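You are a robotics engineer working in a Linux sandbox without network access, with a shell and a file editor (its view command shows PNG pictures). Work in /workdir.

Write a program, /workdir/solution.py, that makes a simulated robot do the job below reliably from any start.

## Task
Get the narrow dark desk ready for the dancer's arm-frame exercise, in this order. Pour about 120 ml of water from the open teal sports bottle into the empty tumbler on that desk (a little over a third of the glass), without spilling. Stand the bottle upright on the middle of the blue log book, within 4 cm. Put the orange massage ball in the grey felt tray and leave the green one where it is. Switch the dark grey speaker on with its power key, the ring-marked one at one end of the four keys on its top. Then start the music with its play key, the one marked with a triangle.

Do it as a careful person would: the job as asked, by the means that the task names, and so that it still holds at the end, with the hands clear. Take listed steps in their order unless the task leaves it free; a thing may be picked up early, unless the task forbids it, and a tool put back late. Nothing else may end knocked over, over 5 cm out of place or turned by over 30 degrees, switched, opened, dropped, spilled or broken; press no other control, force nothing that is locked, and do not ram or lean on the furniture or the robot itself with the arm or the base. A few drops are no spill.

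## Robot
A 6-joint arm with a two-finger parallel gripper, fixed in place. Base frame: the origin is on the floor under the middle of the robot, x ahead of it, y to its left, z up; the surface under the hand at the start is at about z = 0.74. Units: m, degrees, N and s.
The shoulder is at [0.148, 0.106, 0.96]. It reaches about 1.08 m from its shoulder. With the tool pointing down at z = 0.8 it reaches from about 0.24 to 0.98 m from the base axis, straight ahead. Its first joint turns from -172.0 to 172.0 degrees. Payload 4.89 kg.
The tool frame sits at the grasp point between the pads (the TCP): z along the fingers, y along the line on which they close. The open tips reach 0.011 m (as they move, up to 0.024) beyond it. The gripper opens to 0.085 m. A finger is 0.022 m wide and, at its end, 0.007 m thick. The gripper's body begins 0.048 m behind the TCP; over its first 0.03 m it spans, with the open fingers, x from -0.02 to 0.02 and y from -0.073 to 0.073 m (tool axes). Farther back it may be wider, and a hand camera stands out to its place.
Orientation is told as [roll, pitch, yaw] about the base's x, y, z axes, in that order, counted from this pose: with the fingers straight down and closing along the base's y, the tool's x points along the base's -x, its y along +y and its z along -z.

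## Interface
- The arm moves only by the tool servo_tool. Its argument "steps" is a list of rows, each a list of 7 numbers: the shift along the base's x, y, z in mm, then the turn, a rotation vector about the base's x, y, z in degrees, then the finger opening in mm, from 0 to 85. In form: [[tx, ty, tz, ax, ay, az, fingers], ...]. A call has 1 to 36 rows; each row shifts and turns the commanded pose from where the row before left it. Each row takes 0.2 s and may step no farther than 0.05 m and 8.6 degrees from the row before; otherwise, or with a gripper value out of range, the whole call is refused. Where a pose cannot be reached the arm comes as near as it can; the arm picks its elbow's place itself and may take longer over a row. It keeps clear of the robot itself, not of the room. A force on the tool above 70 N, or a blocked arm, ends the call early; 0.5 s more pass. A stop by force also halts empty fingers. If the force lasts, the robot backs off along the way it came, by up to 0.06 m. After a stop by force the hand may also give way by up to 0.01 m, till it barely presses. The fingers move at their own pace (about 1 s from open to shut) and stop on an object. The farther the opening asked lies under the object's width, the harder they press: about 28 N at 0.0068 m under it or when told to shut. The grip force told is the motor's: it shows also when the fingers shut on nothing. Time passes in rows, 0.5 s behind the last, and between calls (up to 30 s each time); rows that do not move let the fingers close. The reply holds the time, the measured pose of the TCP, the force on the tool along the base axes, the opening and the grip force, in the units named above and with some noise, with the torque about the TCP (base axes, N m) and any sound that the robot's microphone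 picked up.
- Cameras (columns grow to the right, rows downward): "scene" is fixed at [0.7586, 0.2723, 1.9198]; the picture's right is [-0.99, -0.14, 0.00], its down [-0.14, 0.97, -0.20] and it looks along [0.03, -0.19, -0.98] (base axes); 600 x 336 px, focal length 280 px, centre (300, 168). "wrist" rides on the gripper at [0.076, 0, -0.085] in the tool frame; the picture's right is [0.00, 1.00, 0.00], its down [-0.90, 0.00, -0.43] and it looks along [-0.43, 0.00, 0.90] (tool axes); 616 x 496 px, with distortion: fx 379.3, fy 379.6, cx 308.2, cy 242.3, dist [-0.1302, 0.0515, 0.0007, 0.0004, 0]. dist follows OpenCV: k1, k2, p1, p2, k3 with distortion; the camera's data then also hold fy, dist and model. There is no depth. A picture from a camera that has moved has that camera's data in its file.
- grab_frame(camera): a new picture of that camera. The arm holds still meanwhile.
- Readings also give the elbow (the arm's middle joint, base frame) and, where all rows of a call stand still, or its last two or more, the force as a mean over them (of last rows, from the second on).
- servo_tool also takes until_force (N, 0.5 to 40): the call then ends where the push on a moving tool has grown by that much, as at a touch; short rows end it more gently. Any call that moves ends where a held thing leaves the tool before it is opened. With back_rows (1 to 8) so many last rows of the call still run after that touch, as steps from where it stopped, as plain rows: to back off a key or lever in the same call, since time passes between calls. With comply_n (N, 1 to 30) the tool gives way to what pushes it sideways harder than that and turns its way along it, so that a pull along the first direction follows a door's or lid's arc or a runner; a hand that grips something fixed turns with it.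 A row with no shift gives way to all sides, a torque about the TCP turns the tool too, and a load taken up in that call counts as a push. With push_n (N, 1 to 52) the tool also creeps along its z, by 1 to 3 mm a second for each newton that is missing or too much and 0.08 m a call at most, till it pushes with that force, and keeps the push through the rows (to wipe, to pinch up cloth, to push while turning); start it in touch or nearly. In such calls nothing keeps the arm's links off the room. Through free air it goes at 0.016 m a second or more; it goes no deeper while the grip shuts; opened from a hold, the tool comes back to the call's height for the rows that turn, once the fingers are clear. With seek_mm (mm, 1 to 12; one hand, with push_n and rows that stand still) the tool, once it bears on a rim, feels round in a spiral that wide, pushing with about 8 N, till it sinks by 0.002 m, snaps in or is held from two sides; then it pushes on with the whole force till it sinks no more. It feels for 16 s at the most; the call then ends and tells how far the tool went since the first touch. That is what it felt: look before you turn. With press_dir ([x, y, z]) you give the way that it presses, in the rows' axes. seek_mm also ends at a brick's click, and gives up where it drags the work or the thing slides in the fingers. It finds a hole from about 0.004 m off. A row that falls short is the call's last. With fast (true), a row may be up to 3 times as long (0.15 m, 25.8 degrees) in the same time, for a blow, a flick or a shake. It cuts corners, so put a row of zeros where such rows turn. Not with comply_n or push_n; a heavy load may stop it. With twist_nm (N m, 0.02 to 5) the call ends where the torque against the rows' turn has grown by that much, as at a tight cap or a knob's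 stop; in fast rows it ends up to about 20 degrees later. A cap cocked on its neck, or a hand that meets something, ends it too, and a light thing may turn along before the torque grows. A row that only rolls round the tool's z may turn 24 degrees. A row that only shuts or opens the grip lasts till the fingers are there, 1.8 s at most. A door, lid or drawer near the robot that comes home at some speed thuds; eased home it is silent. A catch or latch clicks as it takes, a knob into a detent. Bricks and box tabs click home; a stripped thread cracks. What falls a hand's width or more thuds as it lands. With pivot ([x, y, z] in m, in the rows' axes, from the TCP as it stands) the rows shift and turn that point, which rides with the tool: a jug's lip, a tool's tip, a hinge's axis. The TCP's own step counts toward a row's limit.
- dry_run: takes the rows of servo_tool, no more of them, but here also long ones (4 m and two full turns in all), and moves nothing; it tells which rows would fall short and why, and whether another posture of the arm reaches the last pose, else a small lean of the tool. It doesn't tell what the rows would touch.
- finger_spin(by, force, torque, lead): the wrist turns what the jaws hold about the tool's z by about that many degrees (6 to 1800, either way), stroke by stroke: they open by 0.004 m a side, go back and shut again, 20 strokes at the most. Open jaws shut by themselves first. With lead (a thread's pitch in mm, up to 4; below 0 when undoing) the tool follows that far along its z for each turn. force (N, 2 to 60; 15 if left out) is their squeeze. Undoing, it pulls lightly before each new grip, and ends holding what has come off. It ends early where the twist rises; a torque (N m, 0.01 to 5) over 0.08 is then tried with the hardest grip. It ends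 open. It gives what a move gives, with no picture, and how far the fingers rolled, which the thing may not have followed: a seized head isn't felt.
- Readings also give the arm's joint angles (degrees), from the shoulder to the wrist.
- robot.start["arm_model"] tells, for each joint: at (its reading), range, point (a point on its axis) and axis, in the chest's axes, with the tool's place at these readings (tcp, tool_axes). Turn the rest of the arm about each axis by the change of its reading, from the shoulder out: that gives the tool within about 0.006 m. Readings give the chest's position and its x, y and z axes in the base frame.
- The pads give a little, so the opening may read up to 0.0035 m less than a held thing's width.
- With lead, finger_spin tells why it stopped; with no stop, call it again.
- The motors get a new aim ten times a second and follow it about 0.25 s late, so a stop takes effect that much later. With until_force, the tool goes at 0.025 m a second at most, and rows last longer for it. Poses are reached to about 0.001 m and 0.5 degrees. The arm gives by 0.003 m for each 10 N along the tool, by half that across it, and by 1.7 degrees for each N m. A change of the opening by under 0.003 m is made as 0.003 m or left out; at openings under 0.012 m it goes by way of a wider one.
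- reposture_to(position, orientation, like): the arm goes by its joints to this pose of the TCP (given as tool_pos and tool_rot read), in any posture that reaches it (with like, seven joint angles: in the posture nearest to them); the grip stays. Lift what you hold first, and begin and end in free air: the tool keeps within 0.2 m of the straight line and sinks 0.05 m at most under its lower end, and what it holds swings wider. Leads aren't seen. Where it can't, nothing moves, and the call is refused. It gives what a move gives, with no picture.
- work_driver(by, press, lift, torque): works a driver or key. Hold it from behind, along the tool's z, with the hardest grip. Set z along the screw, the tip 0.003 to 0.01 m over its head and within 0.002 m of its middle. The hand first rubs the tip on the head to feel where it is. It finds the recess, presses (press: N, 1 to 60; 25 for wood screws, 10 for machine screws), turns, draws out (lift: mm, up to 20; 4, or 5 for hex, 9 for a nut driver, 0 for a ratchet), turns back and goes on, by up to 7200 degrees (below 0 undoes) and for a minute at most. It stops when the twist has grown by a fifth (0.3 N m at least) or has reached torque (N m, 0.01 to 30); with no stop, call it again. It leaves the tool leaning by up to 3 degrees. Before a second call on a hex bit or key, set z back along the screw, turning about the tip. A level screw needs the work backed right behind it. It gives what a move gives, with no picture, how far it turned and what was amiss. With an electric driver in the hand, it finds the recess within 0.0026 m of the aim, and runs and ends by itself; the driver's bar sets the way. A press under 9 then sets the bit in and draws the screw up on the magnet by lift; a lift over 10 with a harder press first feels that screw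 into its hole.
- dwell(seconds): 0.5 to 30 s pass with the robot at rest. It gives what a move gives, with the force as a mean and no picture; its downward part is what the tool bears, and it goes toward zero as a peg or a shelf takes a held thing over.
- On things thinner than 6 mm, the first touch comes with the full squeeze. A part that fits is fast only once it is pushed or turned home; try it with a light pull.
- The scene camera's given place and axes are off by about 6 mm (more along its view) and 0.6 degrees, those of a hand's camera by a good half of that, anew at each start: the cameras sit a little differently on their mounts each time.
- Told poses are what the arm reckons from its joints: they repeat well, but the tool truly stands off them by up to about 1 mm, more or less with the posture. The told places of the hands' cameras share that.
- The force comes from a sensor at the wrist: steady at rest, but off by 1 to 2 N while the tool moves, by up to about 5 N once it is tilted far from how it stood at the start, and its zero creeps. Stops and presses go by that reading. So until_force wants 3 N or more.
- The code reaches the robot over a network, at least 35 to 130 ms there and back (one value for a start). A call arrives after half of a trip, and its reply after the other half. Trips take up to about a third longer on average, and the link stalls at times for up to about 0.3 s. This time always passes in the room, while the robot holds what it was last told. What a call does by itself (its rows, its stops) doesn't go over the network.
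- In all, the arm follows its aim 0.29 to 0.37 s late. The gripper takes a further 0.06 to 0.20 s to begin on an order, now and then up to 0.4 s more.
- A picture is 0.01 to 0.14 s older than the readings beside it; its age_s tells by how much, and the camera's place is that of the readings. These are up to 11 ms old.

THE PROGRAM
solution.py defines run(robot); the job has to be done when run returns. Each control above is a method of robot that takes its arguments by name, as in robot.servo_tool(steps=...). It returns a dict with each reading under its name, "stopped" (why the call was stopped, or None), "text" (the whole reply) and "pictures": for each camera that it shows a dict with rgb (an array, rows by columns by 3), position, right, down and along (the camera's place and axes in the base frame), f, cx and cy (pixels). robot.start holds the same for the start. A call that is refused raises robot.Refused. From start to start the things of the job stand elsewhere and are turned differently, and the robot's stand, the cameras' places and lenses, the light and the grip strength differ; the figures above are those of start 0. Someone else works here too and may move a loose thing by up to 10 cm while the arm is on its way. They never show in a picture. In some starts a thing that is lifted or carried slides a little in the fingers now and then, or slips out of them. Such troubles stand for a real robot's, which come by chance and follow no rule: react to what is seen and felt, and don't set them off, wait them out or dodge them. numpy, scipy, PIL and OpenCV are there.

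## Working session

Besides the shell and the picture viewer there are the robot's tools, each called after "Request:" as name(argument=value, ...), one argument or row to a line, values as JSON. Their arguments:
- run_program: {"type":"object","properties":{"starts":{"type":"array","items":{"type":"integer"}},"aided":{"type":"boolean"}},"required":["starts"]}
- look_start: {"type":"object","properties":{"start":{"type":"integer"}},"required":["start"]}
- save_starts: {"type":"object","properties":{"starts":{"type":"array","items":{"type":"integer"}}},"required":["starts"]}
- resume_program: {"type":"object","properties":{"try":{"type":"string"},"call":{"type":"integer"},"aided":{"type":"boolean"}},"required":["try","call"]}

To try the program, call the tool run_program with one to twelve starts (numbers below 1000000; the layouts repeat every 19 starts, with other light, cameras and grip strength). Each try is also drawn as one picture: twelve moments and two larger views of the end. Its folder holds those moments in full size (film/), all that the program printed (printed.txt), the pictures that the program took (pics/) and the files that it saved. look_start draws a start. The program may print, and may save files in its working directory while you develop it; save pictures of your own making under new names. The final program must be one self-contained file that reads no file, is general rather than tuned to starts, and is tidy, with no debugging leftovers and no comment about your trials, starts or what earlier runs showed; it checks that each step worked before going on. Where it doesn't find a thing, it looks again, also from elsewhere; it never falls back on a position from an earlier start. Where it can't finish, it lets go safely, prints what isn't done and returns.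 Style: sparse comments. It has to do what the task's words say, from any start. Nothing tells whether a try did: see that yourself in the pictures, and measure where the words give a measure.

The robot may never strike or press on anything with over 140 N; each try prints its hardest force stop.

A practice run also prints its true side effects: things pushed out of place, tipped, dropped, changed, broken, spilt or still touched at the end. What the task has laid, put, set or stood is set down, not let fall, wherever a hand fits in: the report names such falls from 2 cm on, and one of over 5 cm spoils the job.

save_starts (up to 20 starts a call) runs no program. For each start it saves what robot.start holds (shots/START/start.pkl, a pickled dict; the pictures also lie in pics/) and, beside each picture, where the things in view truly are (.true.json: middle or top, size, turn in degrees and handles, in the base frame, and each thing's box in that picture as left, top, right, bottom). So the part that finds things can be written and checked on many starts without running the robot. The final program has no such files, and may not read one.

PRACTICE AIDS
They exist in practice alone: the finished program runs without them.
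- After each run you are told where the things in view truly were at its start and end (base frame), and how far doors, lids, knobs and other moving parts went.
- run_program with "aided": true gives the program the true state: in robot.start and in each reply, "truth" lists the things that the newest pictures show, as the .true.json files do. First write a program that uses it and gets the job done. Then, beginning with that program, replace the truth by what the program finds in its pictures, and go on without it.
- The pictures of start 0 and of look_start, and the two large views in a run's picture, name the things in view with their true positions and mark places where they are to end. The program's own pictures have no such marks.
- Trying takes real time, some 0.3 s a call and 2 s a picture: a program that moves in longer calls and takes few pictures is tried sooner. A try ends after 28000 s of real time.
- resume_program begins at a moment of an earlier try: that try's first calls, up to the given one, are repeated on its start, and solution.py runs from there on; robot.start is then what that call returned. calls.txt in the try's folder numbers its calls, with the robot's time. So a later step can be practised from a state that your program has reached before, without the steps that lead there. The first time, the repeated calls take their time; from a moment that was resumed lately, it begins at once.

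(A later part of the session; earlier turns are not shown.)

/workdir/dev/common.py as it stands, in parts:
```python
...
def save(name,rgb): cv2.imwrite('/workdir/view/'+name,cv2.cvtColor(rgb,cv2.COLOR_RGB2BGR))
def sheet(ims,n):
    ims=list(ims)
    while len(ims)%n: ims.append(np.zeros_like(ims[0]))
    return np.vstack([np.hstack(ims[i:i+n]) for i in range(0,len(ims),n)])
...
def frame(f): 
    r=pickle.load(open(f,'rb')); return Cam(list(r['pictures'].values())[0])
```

```bash
cd /workdir && cat dev/parts/30_find.py
```

```text
# ---------------------------------------------------------------- finding things

WORKSPACE = (0.30, -0.68), (1.12, 0.80)


def window(guess, reach):
    return WORKSPACE if guess is None else (guess[:2] - reach, guess[:2] + reach)


def find_desk(views):
    """The desk top's near and far edge, each as x = a * y + b, and its right end."""
    chart = Chart(views, *WORKSPACE, DESK, 0.004)
    grey = chart.mean(chart.warp([np.log(v.rgb.mean(2) + 8) for v in views]))
    xs, ys, seen = chart.points[:, 0, 0], chart.points[0, :, 1], chart.count > 0
    step = np.where(seen[4:] & seen[:-4], grey[4:] - grey[:-4], 0)
    columns = np.flatnonzero(np.abs(ys - 0.1) < 0.35)
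    lines = []
    for sign in (-1, 1):
        options = []
        for slope in np.arange(-0.2, 0.201, 0.01):
            rows = np.arange(len(step))[:, None] + np.round(slope * ys[columns] / chart.cell).astype(int)
            total = np.clip(sign * step[np.clip(rows, 0, len(step) - 1), columns], -0.5, 1.2).mean(1)
            options.append((total.max(), slope, xs[total.argmax() + 2]))
        lines.append(max(options))
    (contrast0, *near), (contrast1, *far) = lines
    if min(contrast0, contrast1) < 0.15 or far[1] - near[1] < 0.25:
        return None
    return np.array(near), np.array(far)


def on_desk(desk, xy, margin=0.0):
    x, y = xy[..., 0], xy[..., 1]
    return (x > np.polyval(desk[0], y) + margin) & (x < np.polyval(desk[1], y) - margin)


def blobs(view, name, least):
    """For each patch of that colour: its pixels and the rays through its free outline."""
    count, labels, stats, _ = cv2.connectedComponentsWithStats(
        cv2.morphologyEx(view.colour(name), cv2.MORPH_CLOSE, np.ones((5, 5))))
    free = cv2.erode(view.clear, np.ones((5, 5)), borderValue=0)
    for k in np.argsort(-stats[1:, cv2.CC_STAT_AREA])[:4] + 1:
        if stats[k, cv2.CC_STAT_AREA] >= least:
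            patch = (labels == k).astype(np.uint8)
            outline = max(cv2.findContours(patch, cv2.RETR_EXTERNAL, cv2.CHAIN_APPROX_NONE)[0], key=len)[:, 0]
            outline = outline[free[outline[:, 1], outline[:, 0]] > 0]
            if len(outline) >= 30:
                yield patch, view.rays(outline[::1 + len(outline) // 160])


def find_ball(views, name, desk):
    """The middle of the ball, from the cone of rays that touch it."""
    found = []
    for view in views:
        for _, rays in blobs(view, name, 150):
            def misfit(c):
                return np.linalg.norm(np.cross(rays, c - view.origin), axis=1) - BALL_R
            axis = unit(rays.mean(0))
            first = view.origin + axis * BALL_R / np.median(np.linalg.norm(np.cross(rays, axis), axis=1))
            fit = least_squares(misfit, first, loss="cauchy", f_scale=0.001)
            sight = fit.x - view.origin
            centre = view.origin + sight * (DESK + BALL_R - view.origin[2]) / sight[2]
            share, distance = np.mean(np.abs(fit.fun) < 0.002), np.linalg.norm(sight)
            if share > 0.5 and np.linalg.norm(centre - fit.x) < 0.17 * distance and on_desk(desk, centre, -0.01):
                found.append((share * len(rays) ** 0.5 / distance / (2 - axis @ view.axes[2]) ** 6, centre))
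    return max(found, key=lambda f: f[0])[1][:2] if found else None


def bottle_gap(origin, rays, foot, axes):
    """How far each ray passes from the bottle's surface; negative where it goes through."""
    o, d = (origin - foot) @ axes, rays @ axes
    nearest = (at((0, 0), BOTTLE[-1, 0] / 2) - o) @ d.T
    p = o + d[:, None] * (nearest[:, None] + np.linspace(-0.11, 0.11, 148))[..., None]
    side = np.hypot(p[..., 0], p[..., 1]) - np.interp(p[..., 2], *BOTTLE.T)
    return np.maximum(side, np.maximum(-p[..., 2], p[..., 2] - BOTTLE[-1, 0])).min(1)


def find_bottle(views, desk, base=DESK):
    """Where the bottle stands upright, from its outline."""
    outlines, starts = [], []
    for view in views:
        for patch, rays in list(blobs(view, "bottle", 500))[:1]:
            outlines.append((view.origin, rays))
            middle = unit(rays.mean(0))
            for height in (0.05, 0.11, 0.17):
                starts.append(view.on_plane(np.argwhere(patch).mean(0)[::-1], base + height)[0, :2])
            starts += [(view.origin + middle * distance)[:2] for distance in (0.1, 0.2)]
    if not outlines:
        return None

    def misfit(xy):
        return np.concatenate([bottle_gap(o, rays, at(xy, base), np.eye(3)) for o, rays in outlines])
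    starts = sorted(starts, key=lambda xy: np.minimum(np.abs(misfit(xy)), 0.03).mean())[:3]
    fits = [least_squares(misfit, xy, loss="cauchy", f_scale=0.004, diff_step=1e-3) for xy in starts]
    fit = least_squares(misfit, min(fits, key=lambda f: f.cost).x, loss="cauchy", f_scale=0.001, diff_step=5e-4)
    return fit.x if np.mean(np.abs(fit.fun) < 0.003) > 0.6 and on_desk(desk, fit.x) else None


def find_box(views, desk, size, corner, tint, guess=None, reach=0.24):
    """Middle, yaw and score of a flat-topped box, from the outline of its top and its tint."""
    chart = Chart(views, *window(guess, reach), DESK + size[2], 0.003 if guess is None else 0.002)
    edges, like = chart.edges(0.04), chart.mean(chart.warp([tint(v) for v in views]))
    allowed = on_desk(desk, chart.points)
    options = []
    for yaw in np.arange(0, 90 if size[0] == size[1] else 180, 4.0):
        distance = chart.distance(size, corner, yaw)
        score = chart.outline(edges, distance) + smear(like, distance < 0) \
            - 0.5 * smear(like, (distance > 0.004) & (distance < 0.02))
        xy, best = chart.peak(np.where(allowed, score, -1))
        options.append((best, np.r_[xy, yaw]))
    return max(options, key=lambda o: o[0])


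def blueness(view):
    return np.log((view.rgb[..., 2] + 6) / (view.rgb[..., 0] + 6))


def greyish(view):
    """High on the cool grey of felt and plastic, low on the warm desk and on the book."""
    blue = blueness(view)
    warm = np.median(blue[view.clear > 0])
    return np.clip((blue - warm - 0.08) / 0.12, 0, 1) * (blue - warm < 0.75)


def find_glass(views, desk, guess=None, reach=0.17):
    """The tumbler's middle and a score, from the circles of its rim and of its floor."""
    cell, knee = (0.002, 0.03) if guess is None else (0.001, 0.02)
    score = 0
    for (height, radius), weight in ((GLASS[-1] - (0, 0.001), 1.0), (GLASS_INSIDE[0], 0.5)):
        chart = Chart(views, *window(guess, reach), DESK + height, cell, quorum=2)
        ring = chart.distance((2 * radius, 2 * radius), radius)
        score = score + weight * chart.outline(chart.edges(knee), ring)
        if weight == 1.0:
            vivid = [np.ptp(v.rgb, axis=2) > 0.55 * v.rgb.max(2) + 8 for v in views]
            score -= 1.5 * smear(chart.mean(chart.warp(vivid)), ring < 0.016)
    xy, best = chart.peak(np.where(on_desk(desk, chart.points, 0.01), score, -1))
    return best, xy


def find_keys(views, desk, guess=None, reach=0.22):
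    """The middles of four evenly spaced light marks in a row, at the height of the speaker's top."""
    chart = Chart(views, *window(guess, reach), KEY_TOP, 0.001)
    grey = chart.mean(chart.warp([v.rgb.mean(2) for v in views]))
    ground = cv2.GaussianBlur(grey, (0, 0), 7) + 8
    spot = (cv2.GaussianBlur(grey, (0, 0), 2.5) + 8) / ground - 1
    inside = cv2.erode(np.uint8(chart.count > 0), np.ones((9, 9))) > 0
    peaks = (spot == cv2.dilate(spot, np.ones((13, 13)))) & (spot > 0.04) & inside & on_desk(desk, chart.points)
    order = np.argsort(-spot[peaks])[:200]
    places, strength = chart.points[peaks][order, :2], spot[peaks][order]
    gaps = np.linalg.norm(places[:, None] - places, axis=2)
    rough = cv2.GaussianBlur(np.abs(spot), (0, 0), 2)
    rows = []
    for i, j in np.argwhere(np.triu(np.abs(gaps - 3 * KEY_PITCH) < 0.006)):
        off = np.linalg.norm(np.linspace(places[i], places[j], 4)[:, None] - places, axis=2)
        if off.min(1).max() < 0.005:
            between = (np.linspace(places[i], places[j], 7)[1::2] - chart.low) / chart.cell
            marks = off.argmin(1)
            rows.append((strength[marks].min() - sample(rough, between[:, ::-1]).max(), places[marks]))
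    score, marks = max(rows, key=lambda r: r[0], default=(0, None))
    if score < 0.025:
        return None
    return marks.mean(0) + np.outer(np.arange(4) - 1.5, unit(marks[3] - marks[0])) * KEY_PITCH


def power_first(view, keys):
    """The keys in order from the power key, or None. Its mark and the minus are long, the other two are not."""
    length = []
    for xy in keys:
        grey = Chart([view], xy - 0.008, xy + 0.008, KEY_TOP, 0.0002).warp([view.rgb.mean(2)])[0]
        mark = np.argwhere(grey > (np.median(grey) + np.percentile(grey, 99)) / 2)
        if len(mark) < 20:
            return None
        spread = np.linalg.eigvalsh(np.cov(mark.T))
        length.append(np.sqrt(spread[1] / max(spread[0], 0.25)))
    for order in ([0, 1, 2, 3], [3, 2, 1, 0]):
        power, play, minus, plus = np.array(length)[order]
        if min(power, minus) > 1.15 * max(play, plus):
            return keys[order]
    return None


def lamp_lit(view, keys, index):
    """Whether the lamp beside that key shines."""
    key, row = keys[index], unit(keys[3] - keys[0])
    chart = Chart([view], key - 0.045, key + 0.045, KEY_TOP - 0.002, 0.0005)
    offset = chart.points[..., :2] - key
    along, across = np.abs(offset @ row), np.abs(offset @ [-row[1], row[0]])
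    light = chart.warp([view.rgb.max(2)])[0]
    beside = (along < 0.008) & (across > 0.017) & (across < 0.036) & (chart.count > 0)
    spot = light - cv2.medianBlur(np.uint8(light), 31)
    return np.sum(beside & (light > 190) & (spot > 70)) >= 12


def find_hold(view, position, axes, guess):
    """The held bottle's foot and axes in the tool frame, or None."""
    for _, rays in list(blobs(view, "bottle", 20000))[:1]:
        origin, rays = (view.origin - position) @ axes, rays @ axes

        def pose(x):
            leaning = Rotation.from_rotvec([0, x[3], x[4]]).as_matrix() @ guess[1]
            return x[:3] + guess[0] + (guess[1] - leaning)[:, 2] * GRIP_HEIGHT, leaning

        def misfit(x):
            return np.r_[bottle_gap(origin, rays, *pose(x - 1)), (x - 1) * [.01, .05, .01, .002, .005]]
        x = np.ones(5)
        for scale in (0.004, 0.0007):
            fit = least_squares(misfit, x, loss="cauchy", f_scale=scale, diff_step=2e-4, x_scale=[1, 1, 1, 15, 15])
            x = fit.x
        if np.mean(np.abs(fit.fun) < 0.0015) > 0.45:
            return pose(x - 1)
    return None
```

```bash
cd /workdir && cat dev/parts/40_plan.py dev/parts/50_arm.py; cat dev/data.py dev/t.py dev/common.py
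```

```text
# ---------------------------------------------------------------- reach and clearance

SHOULDER = np.array([0.06, 0, 0.96])
UPPER_ARM, FOREARM, SIDEWAYS, WRIST, HAND = 0.425, 0.392, 0.134, 0.1, 0.242
JOINT_LOW, JOINT_HIGH = np.array([[-170, -95, 2, -66, -170, -175], [170, 112, 164, 273, 170, 175]])
NOMINAL_HOLD = (-GRIP_HEIGHT * X, level(0).T)
BOTTLE_SKIN = np.concatenate([circle(np.interp(h, *BOTTLE.T) + 0.003 * (h == 0.19), h, 16)
                              for h in (0, .03, .06, .09, .12, .156, .166, .178, .19, .208)])


def solve_arm(position, axes, flipped):
    """Joint angles in degrees and spheres that cover the links, or None out of reach."""
    wrist = position - HAND * axes[:, 2]
    w = wrist - SHOULDER
    if np.hypot(w[0], w[1]) < SIDEWAYS + 0.03:
        return None
    pan = np.arctan2(w[1], w[0]) - np.arcsin(SIDEWAYS / np.hypot(w[0], w[1]))
    out, left = np.array([np.cos(pan), np.sin(pan), 0]), np.array([-np.sin(pan), np.cos(pan), 0])
    bend = np.arccos(np.clip(axes[:, 2] @ left, -0.9999, 0.9999)) * (-1 if flipped else 1)
    normal = (axes[:, 2] - left * np.cos(bend)) / np.sin(bend)
    pitch = np.arctan2(-normal @ out, -normal[2])
    link = out * np.cos(pitch) - Z * np.sin(pitch)
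    k = w - WRIST * link
    cosine = ((k @ out) ** 2 + k[2] ** 2 - UPPER_ARM ** 2 - FOREARM ** 2) / (2 * UPPER_ARM * FOREARM)
    if abs(cosine) > 1:
        return None
    elbow = np.arccos(cosine)
    lift = np.arctan2(k @ out, k[2]) - np.arctan2(FOREARM * np.sin(elbow), UPPER_ARM + FOREARM * cosine)
    roll = np.arctan2(axes[:, 1] @ link, -axes[:, 0] @ link)
    joint = SHOULDER + UPPER_ARM * (out * np.sin(lift) + Z * np.cos(lift))
    knuckle = wrist - WRIST * link
    parts = ((wrist - 0.025 * axes[:, 2], wrist + 0.155 * axes[:, 2], 0.044, 8),
             (wrist, knuckle - 0.025 * link, 0.046, 4), (knuckle, knuckle - 0.155 * left, 0.048, 5),
             (knuckle - 0.127 * left, joint, 0.052, 9), (joint, joint + 0.14 * left, 0.066, 4))
    spheres = np.concatenate([np.c_[a + np.outer(np.arange(n) / (n - 1), b - a), np.full(n, r)]
                              for a, b, r, n in parts])
    return np.degrees([pan, lift, elbow, lift + elbow - pitch, bend, roll]), spheres


def hand_spheres(opening):
    half = opening / 2
    one = np.array([(0, half + .004, .003, .012), (0, half + .006, -.014, .013), (0, half + .012, -.036, .019),
                    (0, .052, -.06, .023), (0, .02, -.07, .025), (.076, .025, -.1, .024), (.05, .008, -.11, .03)])
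    return np.concatenate([one, one * [1, -1, 1, 1]])


class Room:
    """What is known of the desk and of the things on it."""

    def __init__(self):
        self.desk = None
        self.things = {}

    def solids(self, ignore):
        """Rows of x, y, yaw, length, width, corner radius and top."""
        rows = [(0.035, -0.04, 0, 0.27, 0.345, 0, 0.8), (-0.065, -0.165, 0, 0.05, 0.05, 0.025, 3.0),
                (0.06, 0, 0, 0.16, 0.16, 0.08, 1.03)]
        for name, place in self.things.items():
            if name in ignore:
                continue
            if name == "speaker":
                row = place[3] - place[0]
                rows.append((*place.mean(0), np.degrees(np.arctan2(row[1], row[0])), 0.19, 0.115, 0, KEY_TOP))
            elif name in ("book", "tray"):
                size = BOOK if name == "book" else TRAY
                rows.append((*place, *size[:2], 0, DESK + size[2]))
            else:
                top, r = {"bottle": (0.22, 0.035), "tumbler": GLASS[-1]}.get(name, (2 * BALL_R, BALL_R))
                rows.append((*place, 0, 2 * r, 2 * r, r, DESK + top))
        return np.array(rows)

    def margin(self, poses, flipped, hold=None, ignore=(), opening=0.085):
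        """The least room, in metres, along these poses; joints near a limit count as a lack of room."""
        spheres, least = [], np.inf
        hand = hand_spheres(opening if hold is None else 0.07)
        if hold is not None:
            hand = np.r_[hand, np.c_[hold[0] + BOTTLE_SKIN @ hold[1].T, np.zeros(len(BOTTLE_SKIN))]]
        for position, axes in poses:
            solved = solve_arm(position, axes, flipped)
            if solved is None:
                return -1.0
            angles, links = solved
            spare = min((angles - JOINT_LOW).min(), (JOINT_HIGH - angles).min(), angles[2] - 8, abs(angles[4]) - 15)
            least = min(least, 0.002 * (spare - 2))
            spheres += [links, np.c_[position + hand[:, :3] @ axes.T, hand[:, 3]]]
        x, y, z, radius = np.concatenate(spheres).T
        cx, cy, yaw, length, width, corner, top = self.solids(ignore).T[..., None]
        c, s = np.cos(np.radians(yaw)), np.sin(np.radians(yaw))
        u = np.abs((x - cx) * c + (y - cy) * s) - length / 2 + corner
        v = np.abs((y - cy) * c - (x - cx) * s) - width / 2 + corner
        side = np.hypot(np.maximum(u, 0), np.maximum(v, 0)) + np.minimum(np.maximum(u, v), 0) - corner
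        gap = np.hypot(np.maximum(side, 0), np.maximum(z - top, 0)) + np.minimum(np.maximum(side, z - top), 0)
        wall = np.polyval(self.desk[1], y) - x
        surface = np.where(x + radius > np.polyval(self.desk[0], y) - 0.02, z - DESK, 1)
        return min(least, (np.minimum(gap.min(0), np.minimum(wall, surface)) - radius).min())


def between(start, end, n):
    """Poses along the straight way, without the first."""
    swing = Rotation.from_matrix(end[1] @ start[1].T).as_rotvec()
    return [(start[0] + (end[0] - start[0]) * t, Rotation.from_rotvec(swing * t).as_matrix() @ start[1])
            for t in np.arange(1, n + 1) / n]


def around(start, end, n=8):
    """Poses along a way on which the wrist goes round the robot's base."""
    ends = []
    for position, axes in (start, end):
        w = position - HAND * axes[:, 2] - SHOULDER
        ends.append(np.array([np.arctan2(w[1], w[0]), np.hypot(w[0], w[1])]))
    poses = []
    for k, (position, axes) in enumerate(between(start, end, n)):
        angle, radius = ends[0] + (ends[1] - ends[0]) * (k + 1) / n
        xy = SHOULDER[:2] + radius * np.array([np.cos(angle), np.sin(angle)]) + HAND * axes[:2, 2]
        poses.append((at(xy, position[2]), axes))
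    return poses


def bearing(xy):
    return np.degrees(np.arctan2(xy[1] - SHOULDER[1], xy[0] - SHOULDER[0]))


def best_of(options, least=0.004, enough=0.035):
    """Of (room, cost, plan), the plan with enough room at the least cost."""
    options = [o for o in options if o[0] > least]
    if not options:
        raise Retry("no clear way for the arm")
    return max(options, key=lambda o: min(o[0], enough) - o[1])[2]


# ---------------------------------------------------------------- the bottle and its water

def holding_pose(hold, point, place, heading, tip=0.0, dip=0.0):
    """The tool pose that brings this point of the bottle to that place; a positive tip is to the left."""
    attitude = turn(Z, heading) @ turn(Y, dip) @ turn(X, -tip)
    axes = attitude @ hold[1].T
    return place - attitude @ point - axes @ hold[0], axes


def pouring_pose(hold, glass, heading, side, tilt, floor):
    """The lip over the glass, as low as the rim and the given floor allow."""
    short, (top, lip) = 0.008, BOTTLE[-1]
    height = np.linspace(0, top, 105)
    wider = np.interp(height, *BOTTLE.T) + 0.003 * (np.abs(height - 0.19) < 0.003) - lip
    c, s = np.cos(np.radians(tilt)), np.sin(np.radians(tilt))
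    back, drop = short + (top - height) * s - wider * c, (top - height) * c + wider * s
    z = max(DESK + GLASS[-1, 0] + 0.009 + drop[back < GLASS[-1, 1] + 0.007].max(), floor + drop.max())
    place = at(glass, z) - turn(Z, heading) @ Y * side * short
    return holding_pose(hold, np.array([0, side * lip, top]), place, heading, side * tilt)


def retained(tilt):
    """The millilitres that the bottle can keep at this tilt."""
    height, step = np.linspace(BOTTLE_INSIDE[0, 0], BOTTLE_INSIDE[-1, 0], 400, retstep=True)
    radius = np.interp(height, *BOTTLE_INSIDE.T)
    dry = np.clip((radius[-1] - (height[-1] - height) / np.tan(np.radians(tilt))) / radius, -1, 1)
    return 1e6 * step * np.sum(radius ** 2 * (np.arccos(dry) - dry * np.sqrt(1 - dry ** 2)))


def tilt_for(millilitres):
    tilts = np.arange(96.0, 30.0, -0.5)
    return float(np.interp(millilitres, [retained(t) for t in tilts], tilts))


# ---------------------------------------------------------------- the arm

class Arm:
    def __init__(self, robot):
        self.robot, self.reading = robot, robot.start
        self.aim = self.pose
        self.fingers = 85.0
        self.flipped = False
        self.gripping = False
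        self.mount = None

    @property
    def pose(self):
        turned = Rotation.from_euler("xyz", self.reading["tool_rot"], degrees=True).as_matrix()
        return np.array(self.reading["tool_pos"], float), turned @ DOWN

    @property
    def opening(self):
        return self.reading["opening"]

    def send(self, poses, **options):
        """One servo call; True where it ended at a touch that was asked for."""
        rows = []
        for position, axes in poses:
            swing = Rotation.from_matrix(axes @ self.aim[1].T).as_rotvec(degrees=True)
            rows.append([float(k) for k in (*(position - self.aim[0]) * 1000, *swing, self.fingers)])
            self.aim = position, axes
        self.reading = self.robot.servo_tool(steps=rows, **options)
        stopped = self.reading["stopped"]
        off = np.linalg.norm(self.pose[0] - self.aim[0])
        skew = Rotation.from_matrix(self.pose[1] @ self.aim[1].T).magnitude()
        if stopped or off > 0.004 or skew > 0.03:
            self.aim = self.pose
        if self.gripping and self.opening < 0.045:
            self.gripping = False
            raise Retry("the thing slipped out of the fingers")
        if stopped and "until_force" in options and "force" in stopped:
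            return True
        if stopped or off > 0.012 or skew > 0.08:
            raise Retry(stopped or "the arm fell short")
        return False

    def move(self, *waypoints, step=0.04, swing=7.0, **options):
        """Through the waypoints, easing in and out, by at most step metres and swing degrees a row."""
        points = [self.aim, *waypoints]
        lengths = [max(np.linalg.norm(b[0] - a[0]) / step,
                       np.degrees(Rotation.from_matrix(b[1] @ a[1].T).magnitude()) / swing, 1e-6)
                   for a, b in zip(points, points[1:])]
        marks, done = np.r_[0, np.cumsum(lengths)], 0.0
        while done < marks[-1] - 1e-9:
            span = min(marks[-1] - done, 32.0)
            n = 1 if span < 0.3 else int(np.ceil(span)) + 2
            pace = np.minimum(np.minimum(np.arange(1, n + 1), np.arange(n, 0, -1)), 3)
            poses = []
            for t in done + span * np.cumsum(pace) / pace.sum():
                k = min(np.searchsorted(marks, t) - 1, len(lengths) - 1)
                share = (t - marks[k]) / lengths[k]
                a, b = points[k], points[k + 1]
                part = Rotation.from_matrix(b[1] @ a[1].T).as_rotvec() * share
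                poses.append((a[0] + (b[0] - a[0]) * share, Rotation.from_rotvec(part).as_matrix() @ a[1]))
            if self.send(poses, **options):
                return True
            done += span
        return False

    def shift(self, offset, **options):
        return self.move((self.aim[0] + offset, self.aim[1]), **options)

    def touch(self, depth, force):
        """Slowly down, by depth at most; True at a touch."""
        n = int(np.ceil(depth / 0.002))
        rows = between(self.aim, (self.aim[0] - depth * Z, self.aim[1]), n)
        return any(self.send(rows[k:k + 36], until_force=force) for k in range(0, n, 36))

    def grip(self, millimetres):
        self.fingers, self.gripping = millimetres, False
        self.send([self.aim])
        for _ in range(4):
            before = self.opening
            self.rest(0.5)
            if abs(self.opening - before) < 0.0005:
                break

    def rest(self, seconds):
        """Hold still; gives the mean upward force."""
        self.reading = self.robot.dwell(seconds=seconds)
        return self.reading["mean force"][2]

    def picture(self):
        self.rest(0.5)
        return self.robot.grab_frame(camera="wrist")["pictures"]["wrist"], self.pose, self.opening

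    def view(self, picture, pose, opening):
        view = View(picture, pose[0] + pose[1] @ self.mount[0], self.mount[1] @ pose[1].T)
        view.hide_hand(*pose, opening)
        return view

    def look(self):
        return self.view(*self.picture())

    def change_posture(self, flipped):
        """Between fingers-down work and level work with the wrist turned over, high above the desk."""
        if flipped == self.flipped:
            return
        stations = {False: (np.array([0.5, 0, 1.2]), DOWN), True: (np.array([0.62, 0.1, 1.15]), level(10))}
        self.move(*around(self.aim, stations[self.flipped]))
        position, axes = stations[flipped]
        angles = np.insert(solve_arm(position, axes, flipped)[0], 2, 0)
        with warnings.catch_warnings():
            warnings.simplefilter("ignore")
            orientation = Rotation.from_matrix(axes @ DOWN).as_euler("xyz", degrees=True)
        self.reading = self.robot.reposture_to(position=position.tolist(), orientation=orientation.tolist(),
                                               like=angles.tolist())
        self.aim, self.flipped = self.pose, self.reading["joint angles"][5] < 0
        if self.flipped != flipped:
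            raise Retry("the wrist did not turn over")


import glob,pickle,numpy as np,cv2,os
os.system('cat /workdir/dev/parts/*.py > /workdir/dev/sol.py')
from sol import *
from common import load,save,sheet
def rpy(r): return Rotation.from_euler('xyz',r,degrees=True).as_matrix()@DOWN
def dataset(s,run='005'):
    d=load(s); fs=sorted(glob.glob(f'/workdir/runs/{run}_start{s}/f*wrist*.pkl')); rs=[pickle.load(open(f,'rb')) for f in fs]
    (o,A),good=calibrate(d['pictures']['wrist'],np.array(d['tool_pos']),rpy(d['tool_rot']),[d['pictures']['wrist']['rgb']]+[r['pictures']['wrist']['rgb'] for r in rs[:3]])
    assert good
    V={}; T={}
    for f,r in zip(fs,rs):
        p,R=r['pose']; v=View(r['pictures']['wrist'],p+R@o,A@R.T); v.hide_hand(p,R,.0853); V.setdefault(f.split('_')[-1][:-4],[]).append(v)
        for t in r['truth']: T[t['name']+('G' if t['name']=='massage ball' and t['yaw']==180 else '')]=t
    return V,T
from data import *
import time
np.set_printoptions(precision=1,suppress=True,linewidth=200)
ims=[]
for s in range(10):
    V,T=dataset(s); S=V['survey']; t=time.time()
    desk=find_desk(S); e=lambda xy,n: None if xy is None else (xy[:2]-T[n]['centre'][:2])*1000
    G=np.array(T['tumbler']['centre'])
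    sc,p=find_glass(S,desk); s2,p2=find_glass(V['tumbler'],desk,G); s3,_=find_glass(V['ball']+V['key'],desk,G*0+[.7,-.25,0],.12)
    k=find_keys(S,desk); k2=find_keys(V['key'],desk,k.mean(0))
    f=lambda k:k[np.argsort(-k[:,1])]
    k=f(k);k2=f(k2)
    print(s,f"glass {sc:.2f} {e(p,'tumbler')} / {s2:.2f} {e(p2,'tumbler')} none {s3:.2f}",'keys',e(k[0],'speaker power key'),e(k2[0],'speaker power key'),e(k2[1],'speaker play key'),' '.join('%.2f/%.2f'%mark_shape(V['key'][0],q) for q in k2),'%.1fs'%(time.time()-t))
    ims.append(np.vstack([Chart(V['key'],q-.008,q+.00799,KEY_TOP,.0002).warp([V['key'][0].picture['rgb']])[0] for q in k2]).astype(np.uint8))
save('a.png',np.hstack(ims))
import pickle, json, numpy as np, cv2
def load(s): return pickle.load(open(f'/workdir/shots/{s}/start.pkl','rb'))
def truth(s):
    out={}
    for c in ('scene','wrist'):
        for t in json.load(open(f'/workdir/shots/{s}/pics/000_{c}.true.json'))['things']:
            out.setdefault((t['name'],tuple(t['centre'])),t)
    return list(out.values())
def save(name,rgb): cv2.imwrite('/workdir/view/'+name,cv2.cvtColor(rgb,cv2.COLOR_RGB2BGR))
def sheet(ims,n):
    ims=list(ims)
    while len(ims)%n: ims.append(np.zeros_like(ims[0]))
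    return np.vstack([np.hstack(ims[i:i+n]) for i in range(0,len(ims),n)])
class Cam:
    def __init__(s,p):
        s.rgb=p['rgb']; s.o=np.array(p['position'],float); s.R=np.array([p['right'],p['down'],p['along']],float)
        s.K=np.array([[p['f'],0,p['cx']],[0,p.get('fy',p['f']),p['cy']],[0,0,1.]]); s.d=np.array(p.get('dist',np.zeros(5)),float)
    def proj(s,P):
        P=np.asarray(P,float); c=(P-s.o)@s.R.T; x=c[...,0]/c[...,2]; y=c[...,1]/c[...,2]; r=x*x+y*y; k1,k2,p1,p2,k3=s.d
        k=1+r*(k1+r*k2); return np.stack([s.K[0,0]*(x*k+2*p1*x*y+p2*(r+2*x*x))+s.K[0,2], s.K[1,1]*(y*k+p1*(r+2*y*y)+2*p2*x*y)+s.K[1,2]],-1)
    def rays(s,uv):
        n=cv2.undistortPointsIter(np.asarray(uv,float).reshape(-1,1,2),s.K,s.d,None,None,(3,30,1e-9)).reshape(-1,2)
        d=np.c_[n,np.ones(len(n))]@s.R; return d/np.linalg.norm(d,axis=1,keepdims=True)
def frame(f): 
    r=pickle.load(open(f,'rb')); return Cam(list(r['pictures'].values())[0])
```

View /workdir/start0/pics/000_scene.png

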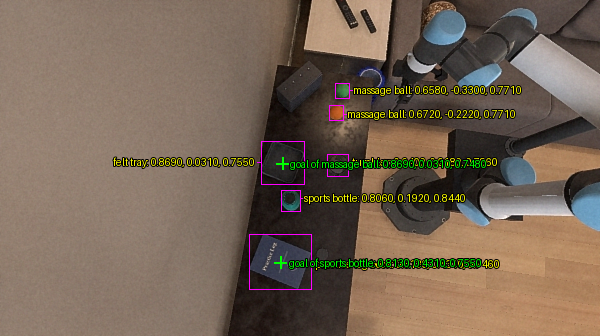

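```bash
cd /workdir && cat dev/lib0.py; cat dev/e3.py; ls runs/004_start0 runs/004_start0/pics | head -80; cat shots/0/pics/000_scene.true.json | head -c 2500
```

```text
import numpy as np, cv2, pickle, time
from scipy.spatial.transform import Rotation as Rot
DOWN = np.diag([-1.0, 1.0, -1.0])
Z = np.array([0, 0, 1.0])
def rpy_to_R(rpy): return Rot.from_euler('xyz', rpy, degrees=True).as_matrix() @ DOWN
def R_to_rpy(R): return Rot.from_matrix(R @ DOWN).as_euler('xyz', degrees=True)
def turn(axis, deg): return Rot.from_rotvec(np.radians(deg) * np.asarray(axis, float)).as_matrix()
def tool(yaw, pitch):
    """pitch 0: down, 90: level, pointing along yaw"""
    return turn(Z, yaw) @ turn([0, 1, 0], -pitch) @ DOWN
BASE = np.array([0.06, 0, 0.96]); A2, A3, D4, D5, D6 = 0.425, 0.392, 0.134, 0.1, 0.242
def ik(p, R, flip):
    w = p - D6 * R[:, 2] - BASE
    r = np.hypot(w[0], w[1])
    if r <= D4: return None
    q1 = np.arctan2(w[1], w[0]) - np.arcsin(D4 / r)
    u = np.array([np.cos(q1), np.sin(q1), 0]); v = np.cross(Z, u)
    q5 = np.arccos(np.clip(R[:, 2] @ v, -1, 1)) * (-1 if flip else 1)
    N = (R[:, 2] - v * np.cos(q5)) / np.sin(q5)
    phi = np.arctan2(-N @ u, -N[2])
    L = u * np.cos(phi) - Z * np.sin(phi)
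    q6 = np.arctan2(R[:, 1] @ L, -R[:, 0] @ L)
    k = w - D5 * L
    a, b = k @ u, k[2]
    c = (a * a + b * b - A2 ** 2 - A3 ** 2) / (2 * A2 * A3)
    if abs(c) > 1: return None
    q3 = np.arccos(c)
    q2 = np.arctan2(a, b) - np.arctan2(A3 * np.sin(q3), A2 + A3 * c)
    return np.degrees([q1, q2, 0, q3, q2 + q3 - phi, q5, q6])
class Arm:
    def __init__(s, robot):
        s.r = robot; s.last = robot.start; s.g = min(85, robot.start['opening'] * 1000); s.n = 0
    @property
    def p(s): return np.array(s.last['tool_pos'])
    @property
    def R(s): return rpy_to_R(s.last['tool_rot'])
    def servo(s, rows, **k):
        for i in range(0, len(rows), 36):
            s.last = s.r.servo_tool(steps=[[float(x) for x in r] for r in rows[i:i + 36]], **k)
            if s.last['stopped']: print('STOPPED', s.last['stopped']); break
        return s.last
    def move(s, p=None, R=None, step=0.04, ang=7, **k):
        p = s.p if p is None else np.asarray(p, float); R = s.R if R is None else R
        d = p - s.p; rv = np.degrees(Rot.from_matrix(R @ s.R.T).as_rotvec())
        n = int(max(1, np.ceil(np.linalg.norm(d) / step), np.ceil(np.linalg.norm(rv) / ang)))
        s.servo([[*(d * 1000 / n), *(rv / n), s.g]] * n, **k)
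        if np.linalg.norm(s.p - p) > 0.003: print('move err', np.round((s.p - p) * 1000, 1), s.last['joint angles'])
        return s.last
    def grip(s, g):
        s.g = g; return s.servo([[0, 0, 0, 0, 0, 0, g]])
    def look(s, cam='wrist', tag=''):
        r = s.r.grab_frame(camera=cam); s.n += 1
        pickle.dump(r, open(f'f{s.n:03d}_{cam}_{tag}.pkl', 'wb'))
        return r
def T(robot, name):
    return [t for t in robot.start['truth'] if t['name'] == name]
def level(yaw, dip=0):
    return tool(yaw, 90 - dip) @ turn(Z, 180)
def weigh(a, s=2, tag=''):
    r = a.r.dwell(seconds=s); a.last = r; print('weigh', tag, r['time'], r['mean force'], r['moment'], r['opening'], r['grasp_force']); return r['mean force'][2]
def repost(a, p, R, flip):
    q = ik(np.array(p), R, flip)
    try:
        r = a.r.reposture_to(position=[float(x) for x in p], orientation=[float(x) for x in R_to_rpy(R)], like=[float(x) for x in q]); a.last = r
        print('reposture', np.round(q), r['joint angles'], r['time'], r['stopped'], r['tool_pos'], r['tool_rot']); return True
    except a.r.Refused as e: print('refused', np.round(q), e); return False
def path(a, poses, **k):
    p, R = a.p, a.R; rows = []
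    for p1, R1 in poses:
        rows.append([*((p1 - p) * 1000), *np.degrees(Rot.from_matrix(R1 @ R.T).as_rotvec()), a.g]); p, R = p1, R1
    return a.servo(rows, **k)
def pour_pose(G, yaw, side, th, hg):
    """side +1: tips to the left of the heading"""
    R0 = level(yaw); d = R0[:, 2]; s = np.cross(Z, d) * side
    R = turn(np.cross(Z, s), th) @ R0
    up = R[:, 0]; out = turn(np.cross(Z, s), th) @ s
    back = np.interp(th, [0, 45, 62], [0.075, 0.04, 0.012]); rise = np.interp(th, [0, 45, 62, 75, 90], [0.15, 0.075, 0.038, 0.024, 0.016])
    lip = np.array([G[0], G[1], 0.832 + rise]) - s * back
    return lip - out * 0.0205 - up * (0.208 - hg), R
def tilt_of(a): return np.degrees(np.arccos(a.R[2, 0]))
def run(robot):
    a = Arm(robot); hg = 0.125
    a.move([0.5, 0, 1.2], tool(0, 0))
    repost(a, [0.62, 0.1, 1.15], level(10, 0), True)
    B = np.array([0.806, 0.192, 0]); G = np.array([0.64, 0.018, 0])
    a.move(G + [-0.12, 0, 1.0], level(0, 15)); a.look(tag='glass')
    a.move(G + [-0.12, 0, 0.86], level(0, 15)); a.look(tag='glass')
    a.move(G + [-0.12, 0, 1.0], level(0, 0))
    a.move(B + [-0.12, 0, 0.99], level(0, 0))
    a.move(B + [0, 0, 0.99], level(0, 0))
    a.move(B + [0, 0, 0.74 + hg], level(0, 0), step=0.02)
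    weigh(a, 1, 'empty')
    a.grip(0); a.look(tag='gripped')
    a.move(B + [0, 0, 0.90], step=0.01); a.move(B + [0, 0, 0.88], step=0.01); weigh(a, 1, 'full')
    a.move(B + [0, 0, 0.96], step=0.02)
    a.move(*pour_pose(G, 0, -1, 0, hg), step=0.02)
    path(a, [pour_pose(G, 0, -1, t, hg) for t in np.arange(3, 61, 3)]); a.look(tag='60')
    for t in np.arange(61, 86.1, 1.0):
        path(a, [pour_pose(G, 0, -1, t, hg)]); f0 = a.last['ft_force'][2]
        out = []
        for i in range(3):
            r = robot.dwell(seconds=0.5); out.append(r['mean force'][2])
        a.last = r
        print('T', t, round(tilt_of(a), 2), r['time'], f0, out, r['mean force'], r['moment'], r.get('heard'), np.round(a.p, 4))
        if t in (70, 74, 76, 78, 80, 83): a.look(tag=str(t))
    a.look('scene')
    path(a, [pour_pose(G, 0, -1, t, hg) for t in np.arange(84, -1, -3)])
    a.move(G + [-0.12, 0.1, 0.96], step=0.02); a.look(tag='held')
    a.move(B + [0, 0, 0.96], step=0.02)
    a.move(B + [0, 0, 0.88], step=0.01); weigh(a, 1, 'after')
    a.move(B + [0, 0, 0.74 + hg - 0.01], step=0.002, until_force=4); print(a.last['text'])
    a.grip(85); weigh(a, 1, 'empty')
    a.move(B + [0, 0, 0.99], step=0.02)
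    a.move(G + [-0.12, 0, 1.0], level(0, 15)); a.look(tag='glass')
    a.move(G + [-0.12, 0, 0.86], level(0, 15)); a.look(tag='glass')
    a.move(G + [-0.12, 0, 0.82], level(0, 0)); a.look(tag='glass')
    print(a.last['truth'])
runs/004_start0:
calls.txt
f001_wrist_glass.pkl
f002_wrist_glass.pkl
f003_wrist_gripped.pkl
f004_wrist_60.pkl
f005_wrist_70.0.pkl
f006_wrist_74.0.pkl
f007_wrist_76.0.pkl
f008_wrist_78.0.pkl
f009_wrist_80.0.pkl
f010_wrist_83.0.pkl
f011_scene_.pkl
f012_wrist_held.pkl
f013_wrist_glass.pkl
f014_wrist_glass.pkl
f015_wrist_glass.pkl
film
film.png
pics
printed.txt
solution.py

runs/004_start0/pics:
000_scene.json
000_scene.png
000_wrist.json
000_wrist.png
005_wrist.json
005_wrist.png
007_wrist.json
007_wrist.png
016_wrist.json
016_wrist.png
025_wrist.json
025_wrist.png
073_wrist.json
073_wrist.png
094_wrist.json
094_wrist.png
104_wrist.json
104_wrist.png
115_wrist.json
115_wrist.png
125_wrist.json
125_wrist.png
140_wrist.json
140_wrist.png
154_scene.json
154_scene.png
158_wrist.json
158_wrist.png
168_wrist.json
168_wrist.png
171_wrist.json
171_wrist.png
173_wrist.json
173_wrist.png
{"time_s": 0.0, "things": [{"name": "sports bottle", "centre": [0.806, 0.192, 0.844], "size": [0.07, 0.07, 0.208], "yaw": -4.0, "tilt": 0, "foot_top_z": [0.74, 0.948], "box": [281, 190, 300, 211]}, {"name": "tumbler", "centre": [0.64, 0.018, 0.786], "size": [0.08, 0.078, 0.092], "yaw": 28.0, "tilt": 0, "foot_top_z": [0.74, 0.832], "box": [327, 154, 348, 176]}, {"name": "practice log book", "centre": [0.813, 0.431, 0.746], "size": [0.21, 0.148, 0.012], "yaw": 168.0, "tilt": 0, "foot_top_z": [0.74, 0.752], "box": [249, 234, 311, 289]}, {"name": "massage ball", "centre": [0.672, -0.222, 0.771], "size": [0.063, 0.063, 0.063], "yaw": 119.0, "tilt": 0, "foot_top_z": [0.74, 0.803],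 "box": [329, 105, 343, 120]}, {"name": "felt tray", "centre": [0.869, 0.031, 0.755], "size": [0.15, 0.15, 0.03], "yaw": 77.0, "tilt": 0, "foot_top_z": [0.74, 0.77], "box": [261, 141, 304, 184]}, {"name": "speaker power key", "centre": [0.897, -0.257, 0.859], "handles": [[0.897, -0.257, 0.861]], "moves": "slides", "axis": [0.0, 0.0, -1.0], "now": -0.0, "shut_open": [0.0, 0.002]}, {"name": "speaker play key", "centre": [0.87, -0.291, 0.859], "handles": [[0.87, -0.291, 0.861]], "moves": "slides", "axis": [0.0, 0.0, -1.0], "now": -0.0, "shut_open": [0.0, 0.002]}, {"name": "massage ball", "centre": [0.658, -0.33, 0.771], "size": [0.063, 0.063, 0.063], "yaw": 180.0, "tilt": 0, "foot_top_z": [0.74, 0.803], "box": [335, 83, 349, 98]}, {"name": "speaker volume up key", "centre": [0.816, -0.361, 0.859], "handles": [[0.816, -0.361, 0.861]], "moves": "slides", "axis": [0.0, 0.0, -1.0], "now": -0.0, "shut_open": [0.0, 0.002]}, {"name": "speaker volume down key", "centre": [0.843, -0.326, 0.859], "handles": [[0.843, -0.326, 0.861]], "moves": "slides", "axis": [0.0, 0.0, -1.0], "now": -0.0, "shut_open": [0.0, 0.002]}]}
```

```bash
cd /workdir/dev && cat > /tmp/a.py <<'E'
from common import *
import glob
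fs=['f003_wrist_gripped','f004_wrist_60','f009_wrist_80.0','f010_wrist_83.0','f012_wrist_held','f014_wrist_glass']
save('a.png',sheet([frame(f'/workdir/runs/004_start0/{f}.pkl').rgb for f in fs],3))
E
PYTHONPATH=. python /tmp/a.py; grep -E "^T (8|79)|weigh" ../runs/004_start0/printed.txt | cut -c1-220
```

```text
weigh empty 17.8 [0.89, 1.66, 2.57] [0.01, 0.39, -0.3] 0.0853 0.1
weigh full 23.9 [0.81, 1.82, -1.36] [-0.01, 0.37, -0.37] 0.0691 27.9
T 79.0 79.0 111.1 -0.8 [-0.96, -1.01, -0.97] [0.47, 2.11, -0.97] [-0.18, 0.39, -0.38] None [0.6394 0.1152 0.858 ]
T 80.0 80.0 115.2 -0.8 [-0.78, -0.78, -0.76] [0.9, 2.27, -0.76] [-0.18, 0.43, -0.37] None [0.6408 0.1153 0.8595]
T 81.0 81.2 119.3 -0.9 [-0.96, -0.98, -1.0] [0.42, 2.35, -1.0] [-0.16, 0.43, -0.41] None [0.6396 0.1154 0.8597]
T 82.0 82.0 123.6 -1.2 [-1.09, -1.12, -1.12] [0.8, 2.17, -1.12] [-0.15, 0.37, -0.42] None [0.6396 0.1153 0.8611]
T 83.0 82.8 127.7 -1.2 [-0.94, -0.84, -0.82] [0.86, 2.16, -0.82] [-0.14, 0.4, -0.38] None [0.64   0.1145 0.862 ]
T 84.0 84.1 131.9 -1.2 [-0.86, -0.74, -0.71] [0.64, 2.3, -0.71] [-0.13, 0.44, -0.43] None [0.6399 0.1147 0.8633]
T 85.0 84.9 136.0 -0.8 [-0.61, -0.5, -0.49] [0.71, 2.39, -0.49] [-0.12, 0.42, -0.43] None [0.6399 0.1147 0.8637]
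T 86.0 86.3 140.1 -0.4 [-0.55, -0.48, -0.41] [0.8, 2.17, -0.41] [-0.12, 0.33, -0.43] None [0.6408 0.1149 0.8646]
weigh after 156.4 [0.61, 2.32, 0.24] [-0.01, 0.44, -0.4] 0.0691 27.7
weigh empty 161.9 [0.36, 2.13, 2.79] [0.01, 0.41, -0.32] 0.0853 0.1Traceback (most recent call last):
  File "/tmp/a.py", line 1, in <module>
    from common import *
  File "/workdir/dev/common.py", line 1, in <module>
    import pickle, json, numpy as np, cv2
ModuleNotFoundError: No module named 'cv2'
```

View /workdir/view/a.png

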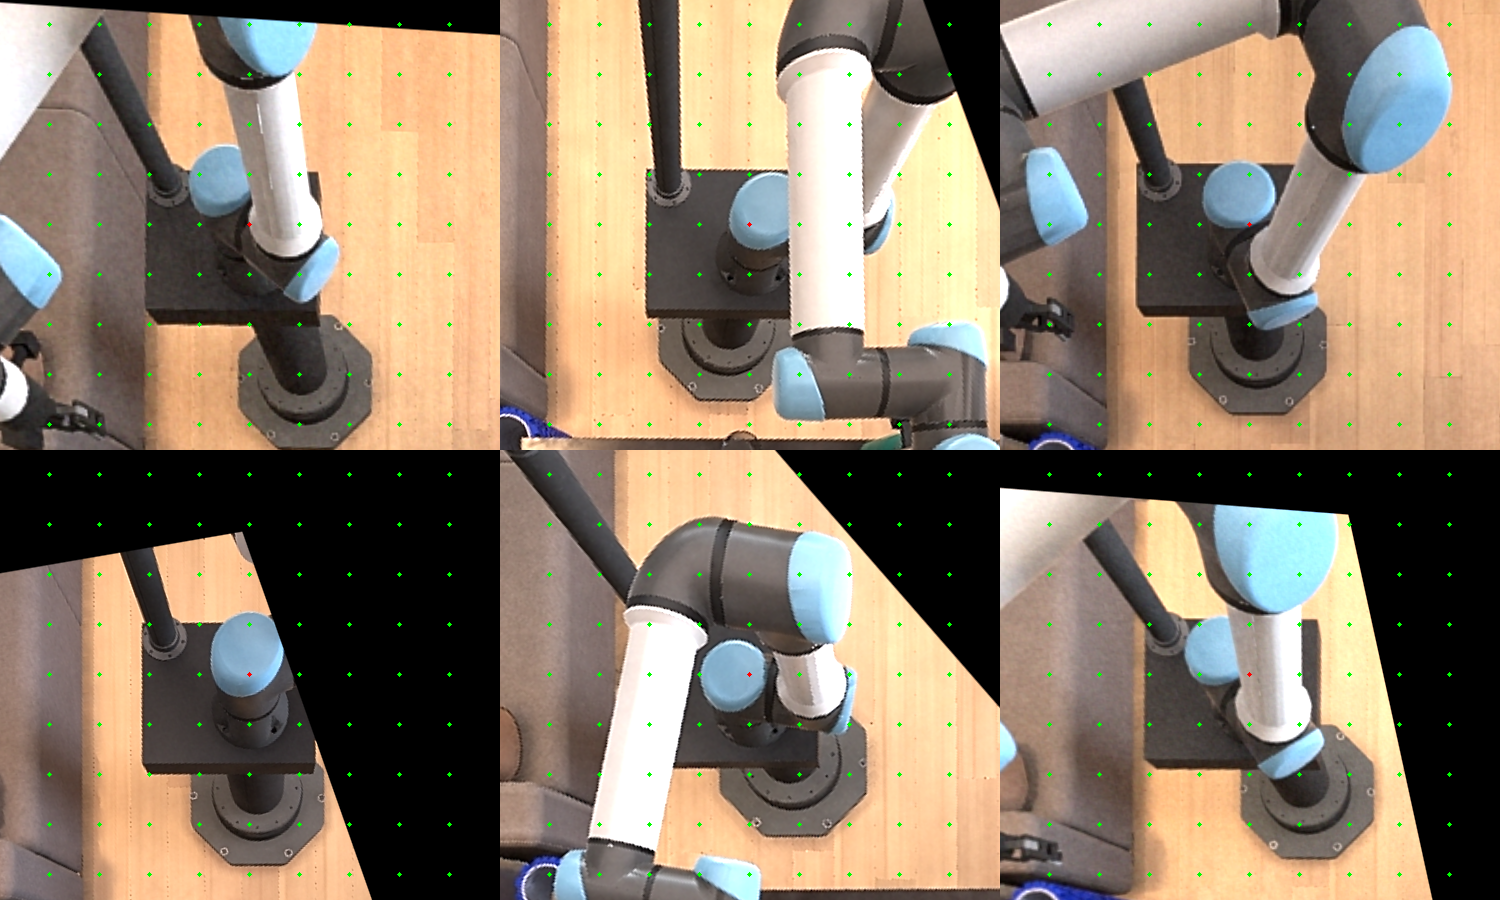

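```bash
cd /workdir/dev && echo $PYTHONPATH && python - < /tmp/a.py
```

```text
(no output)
```

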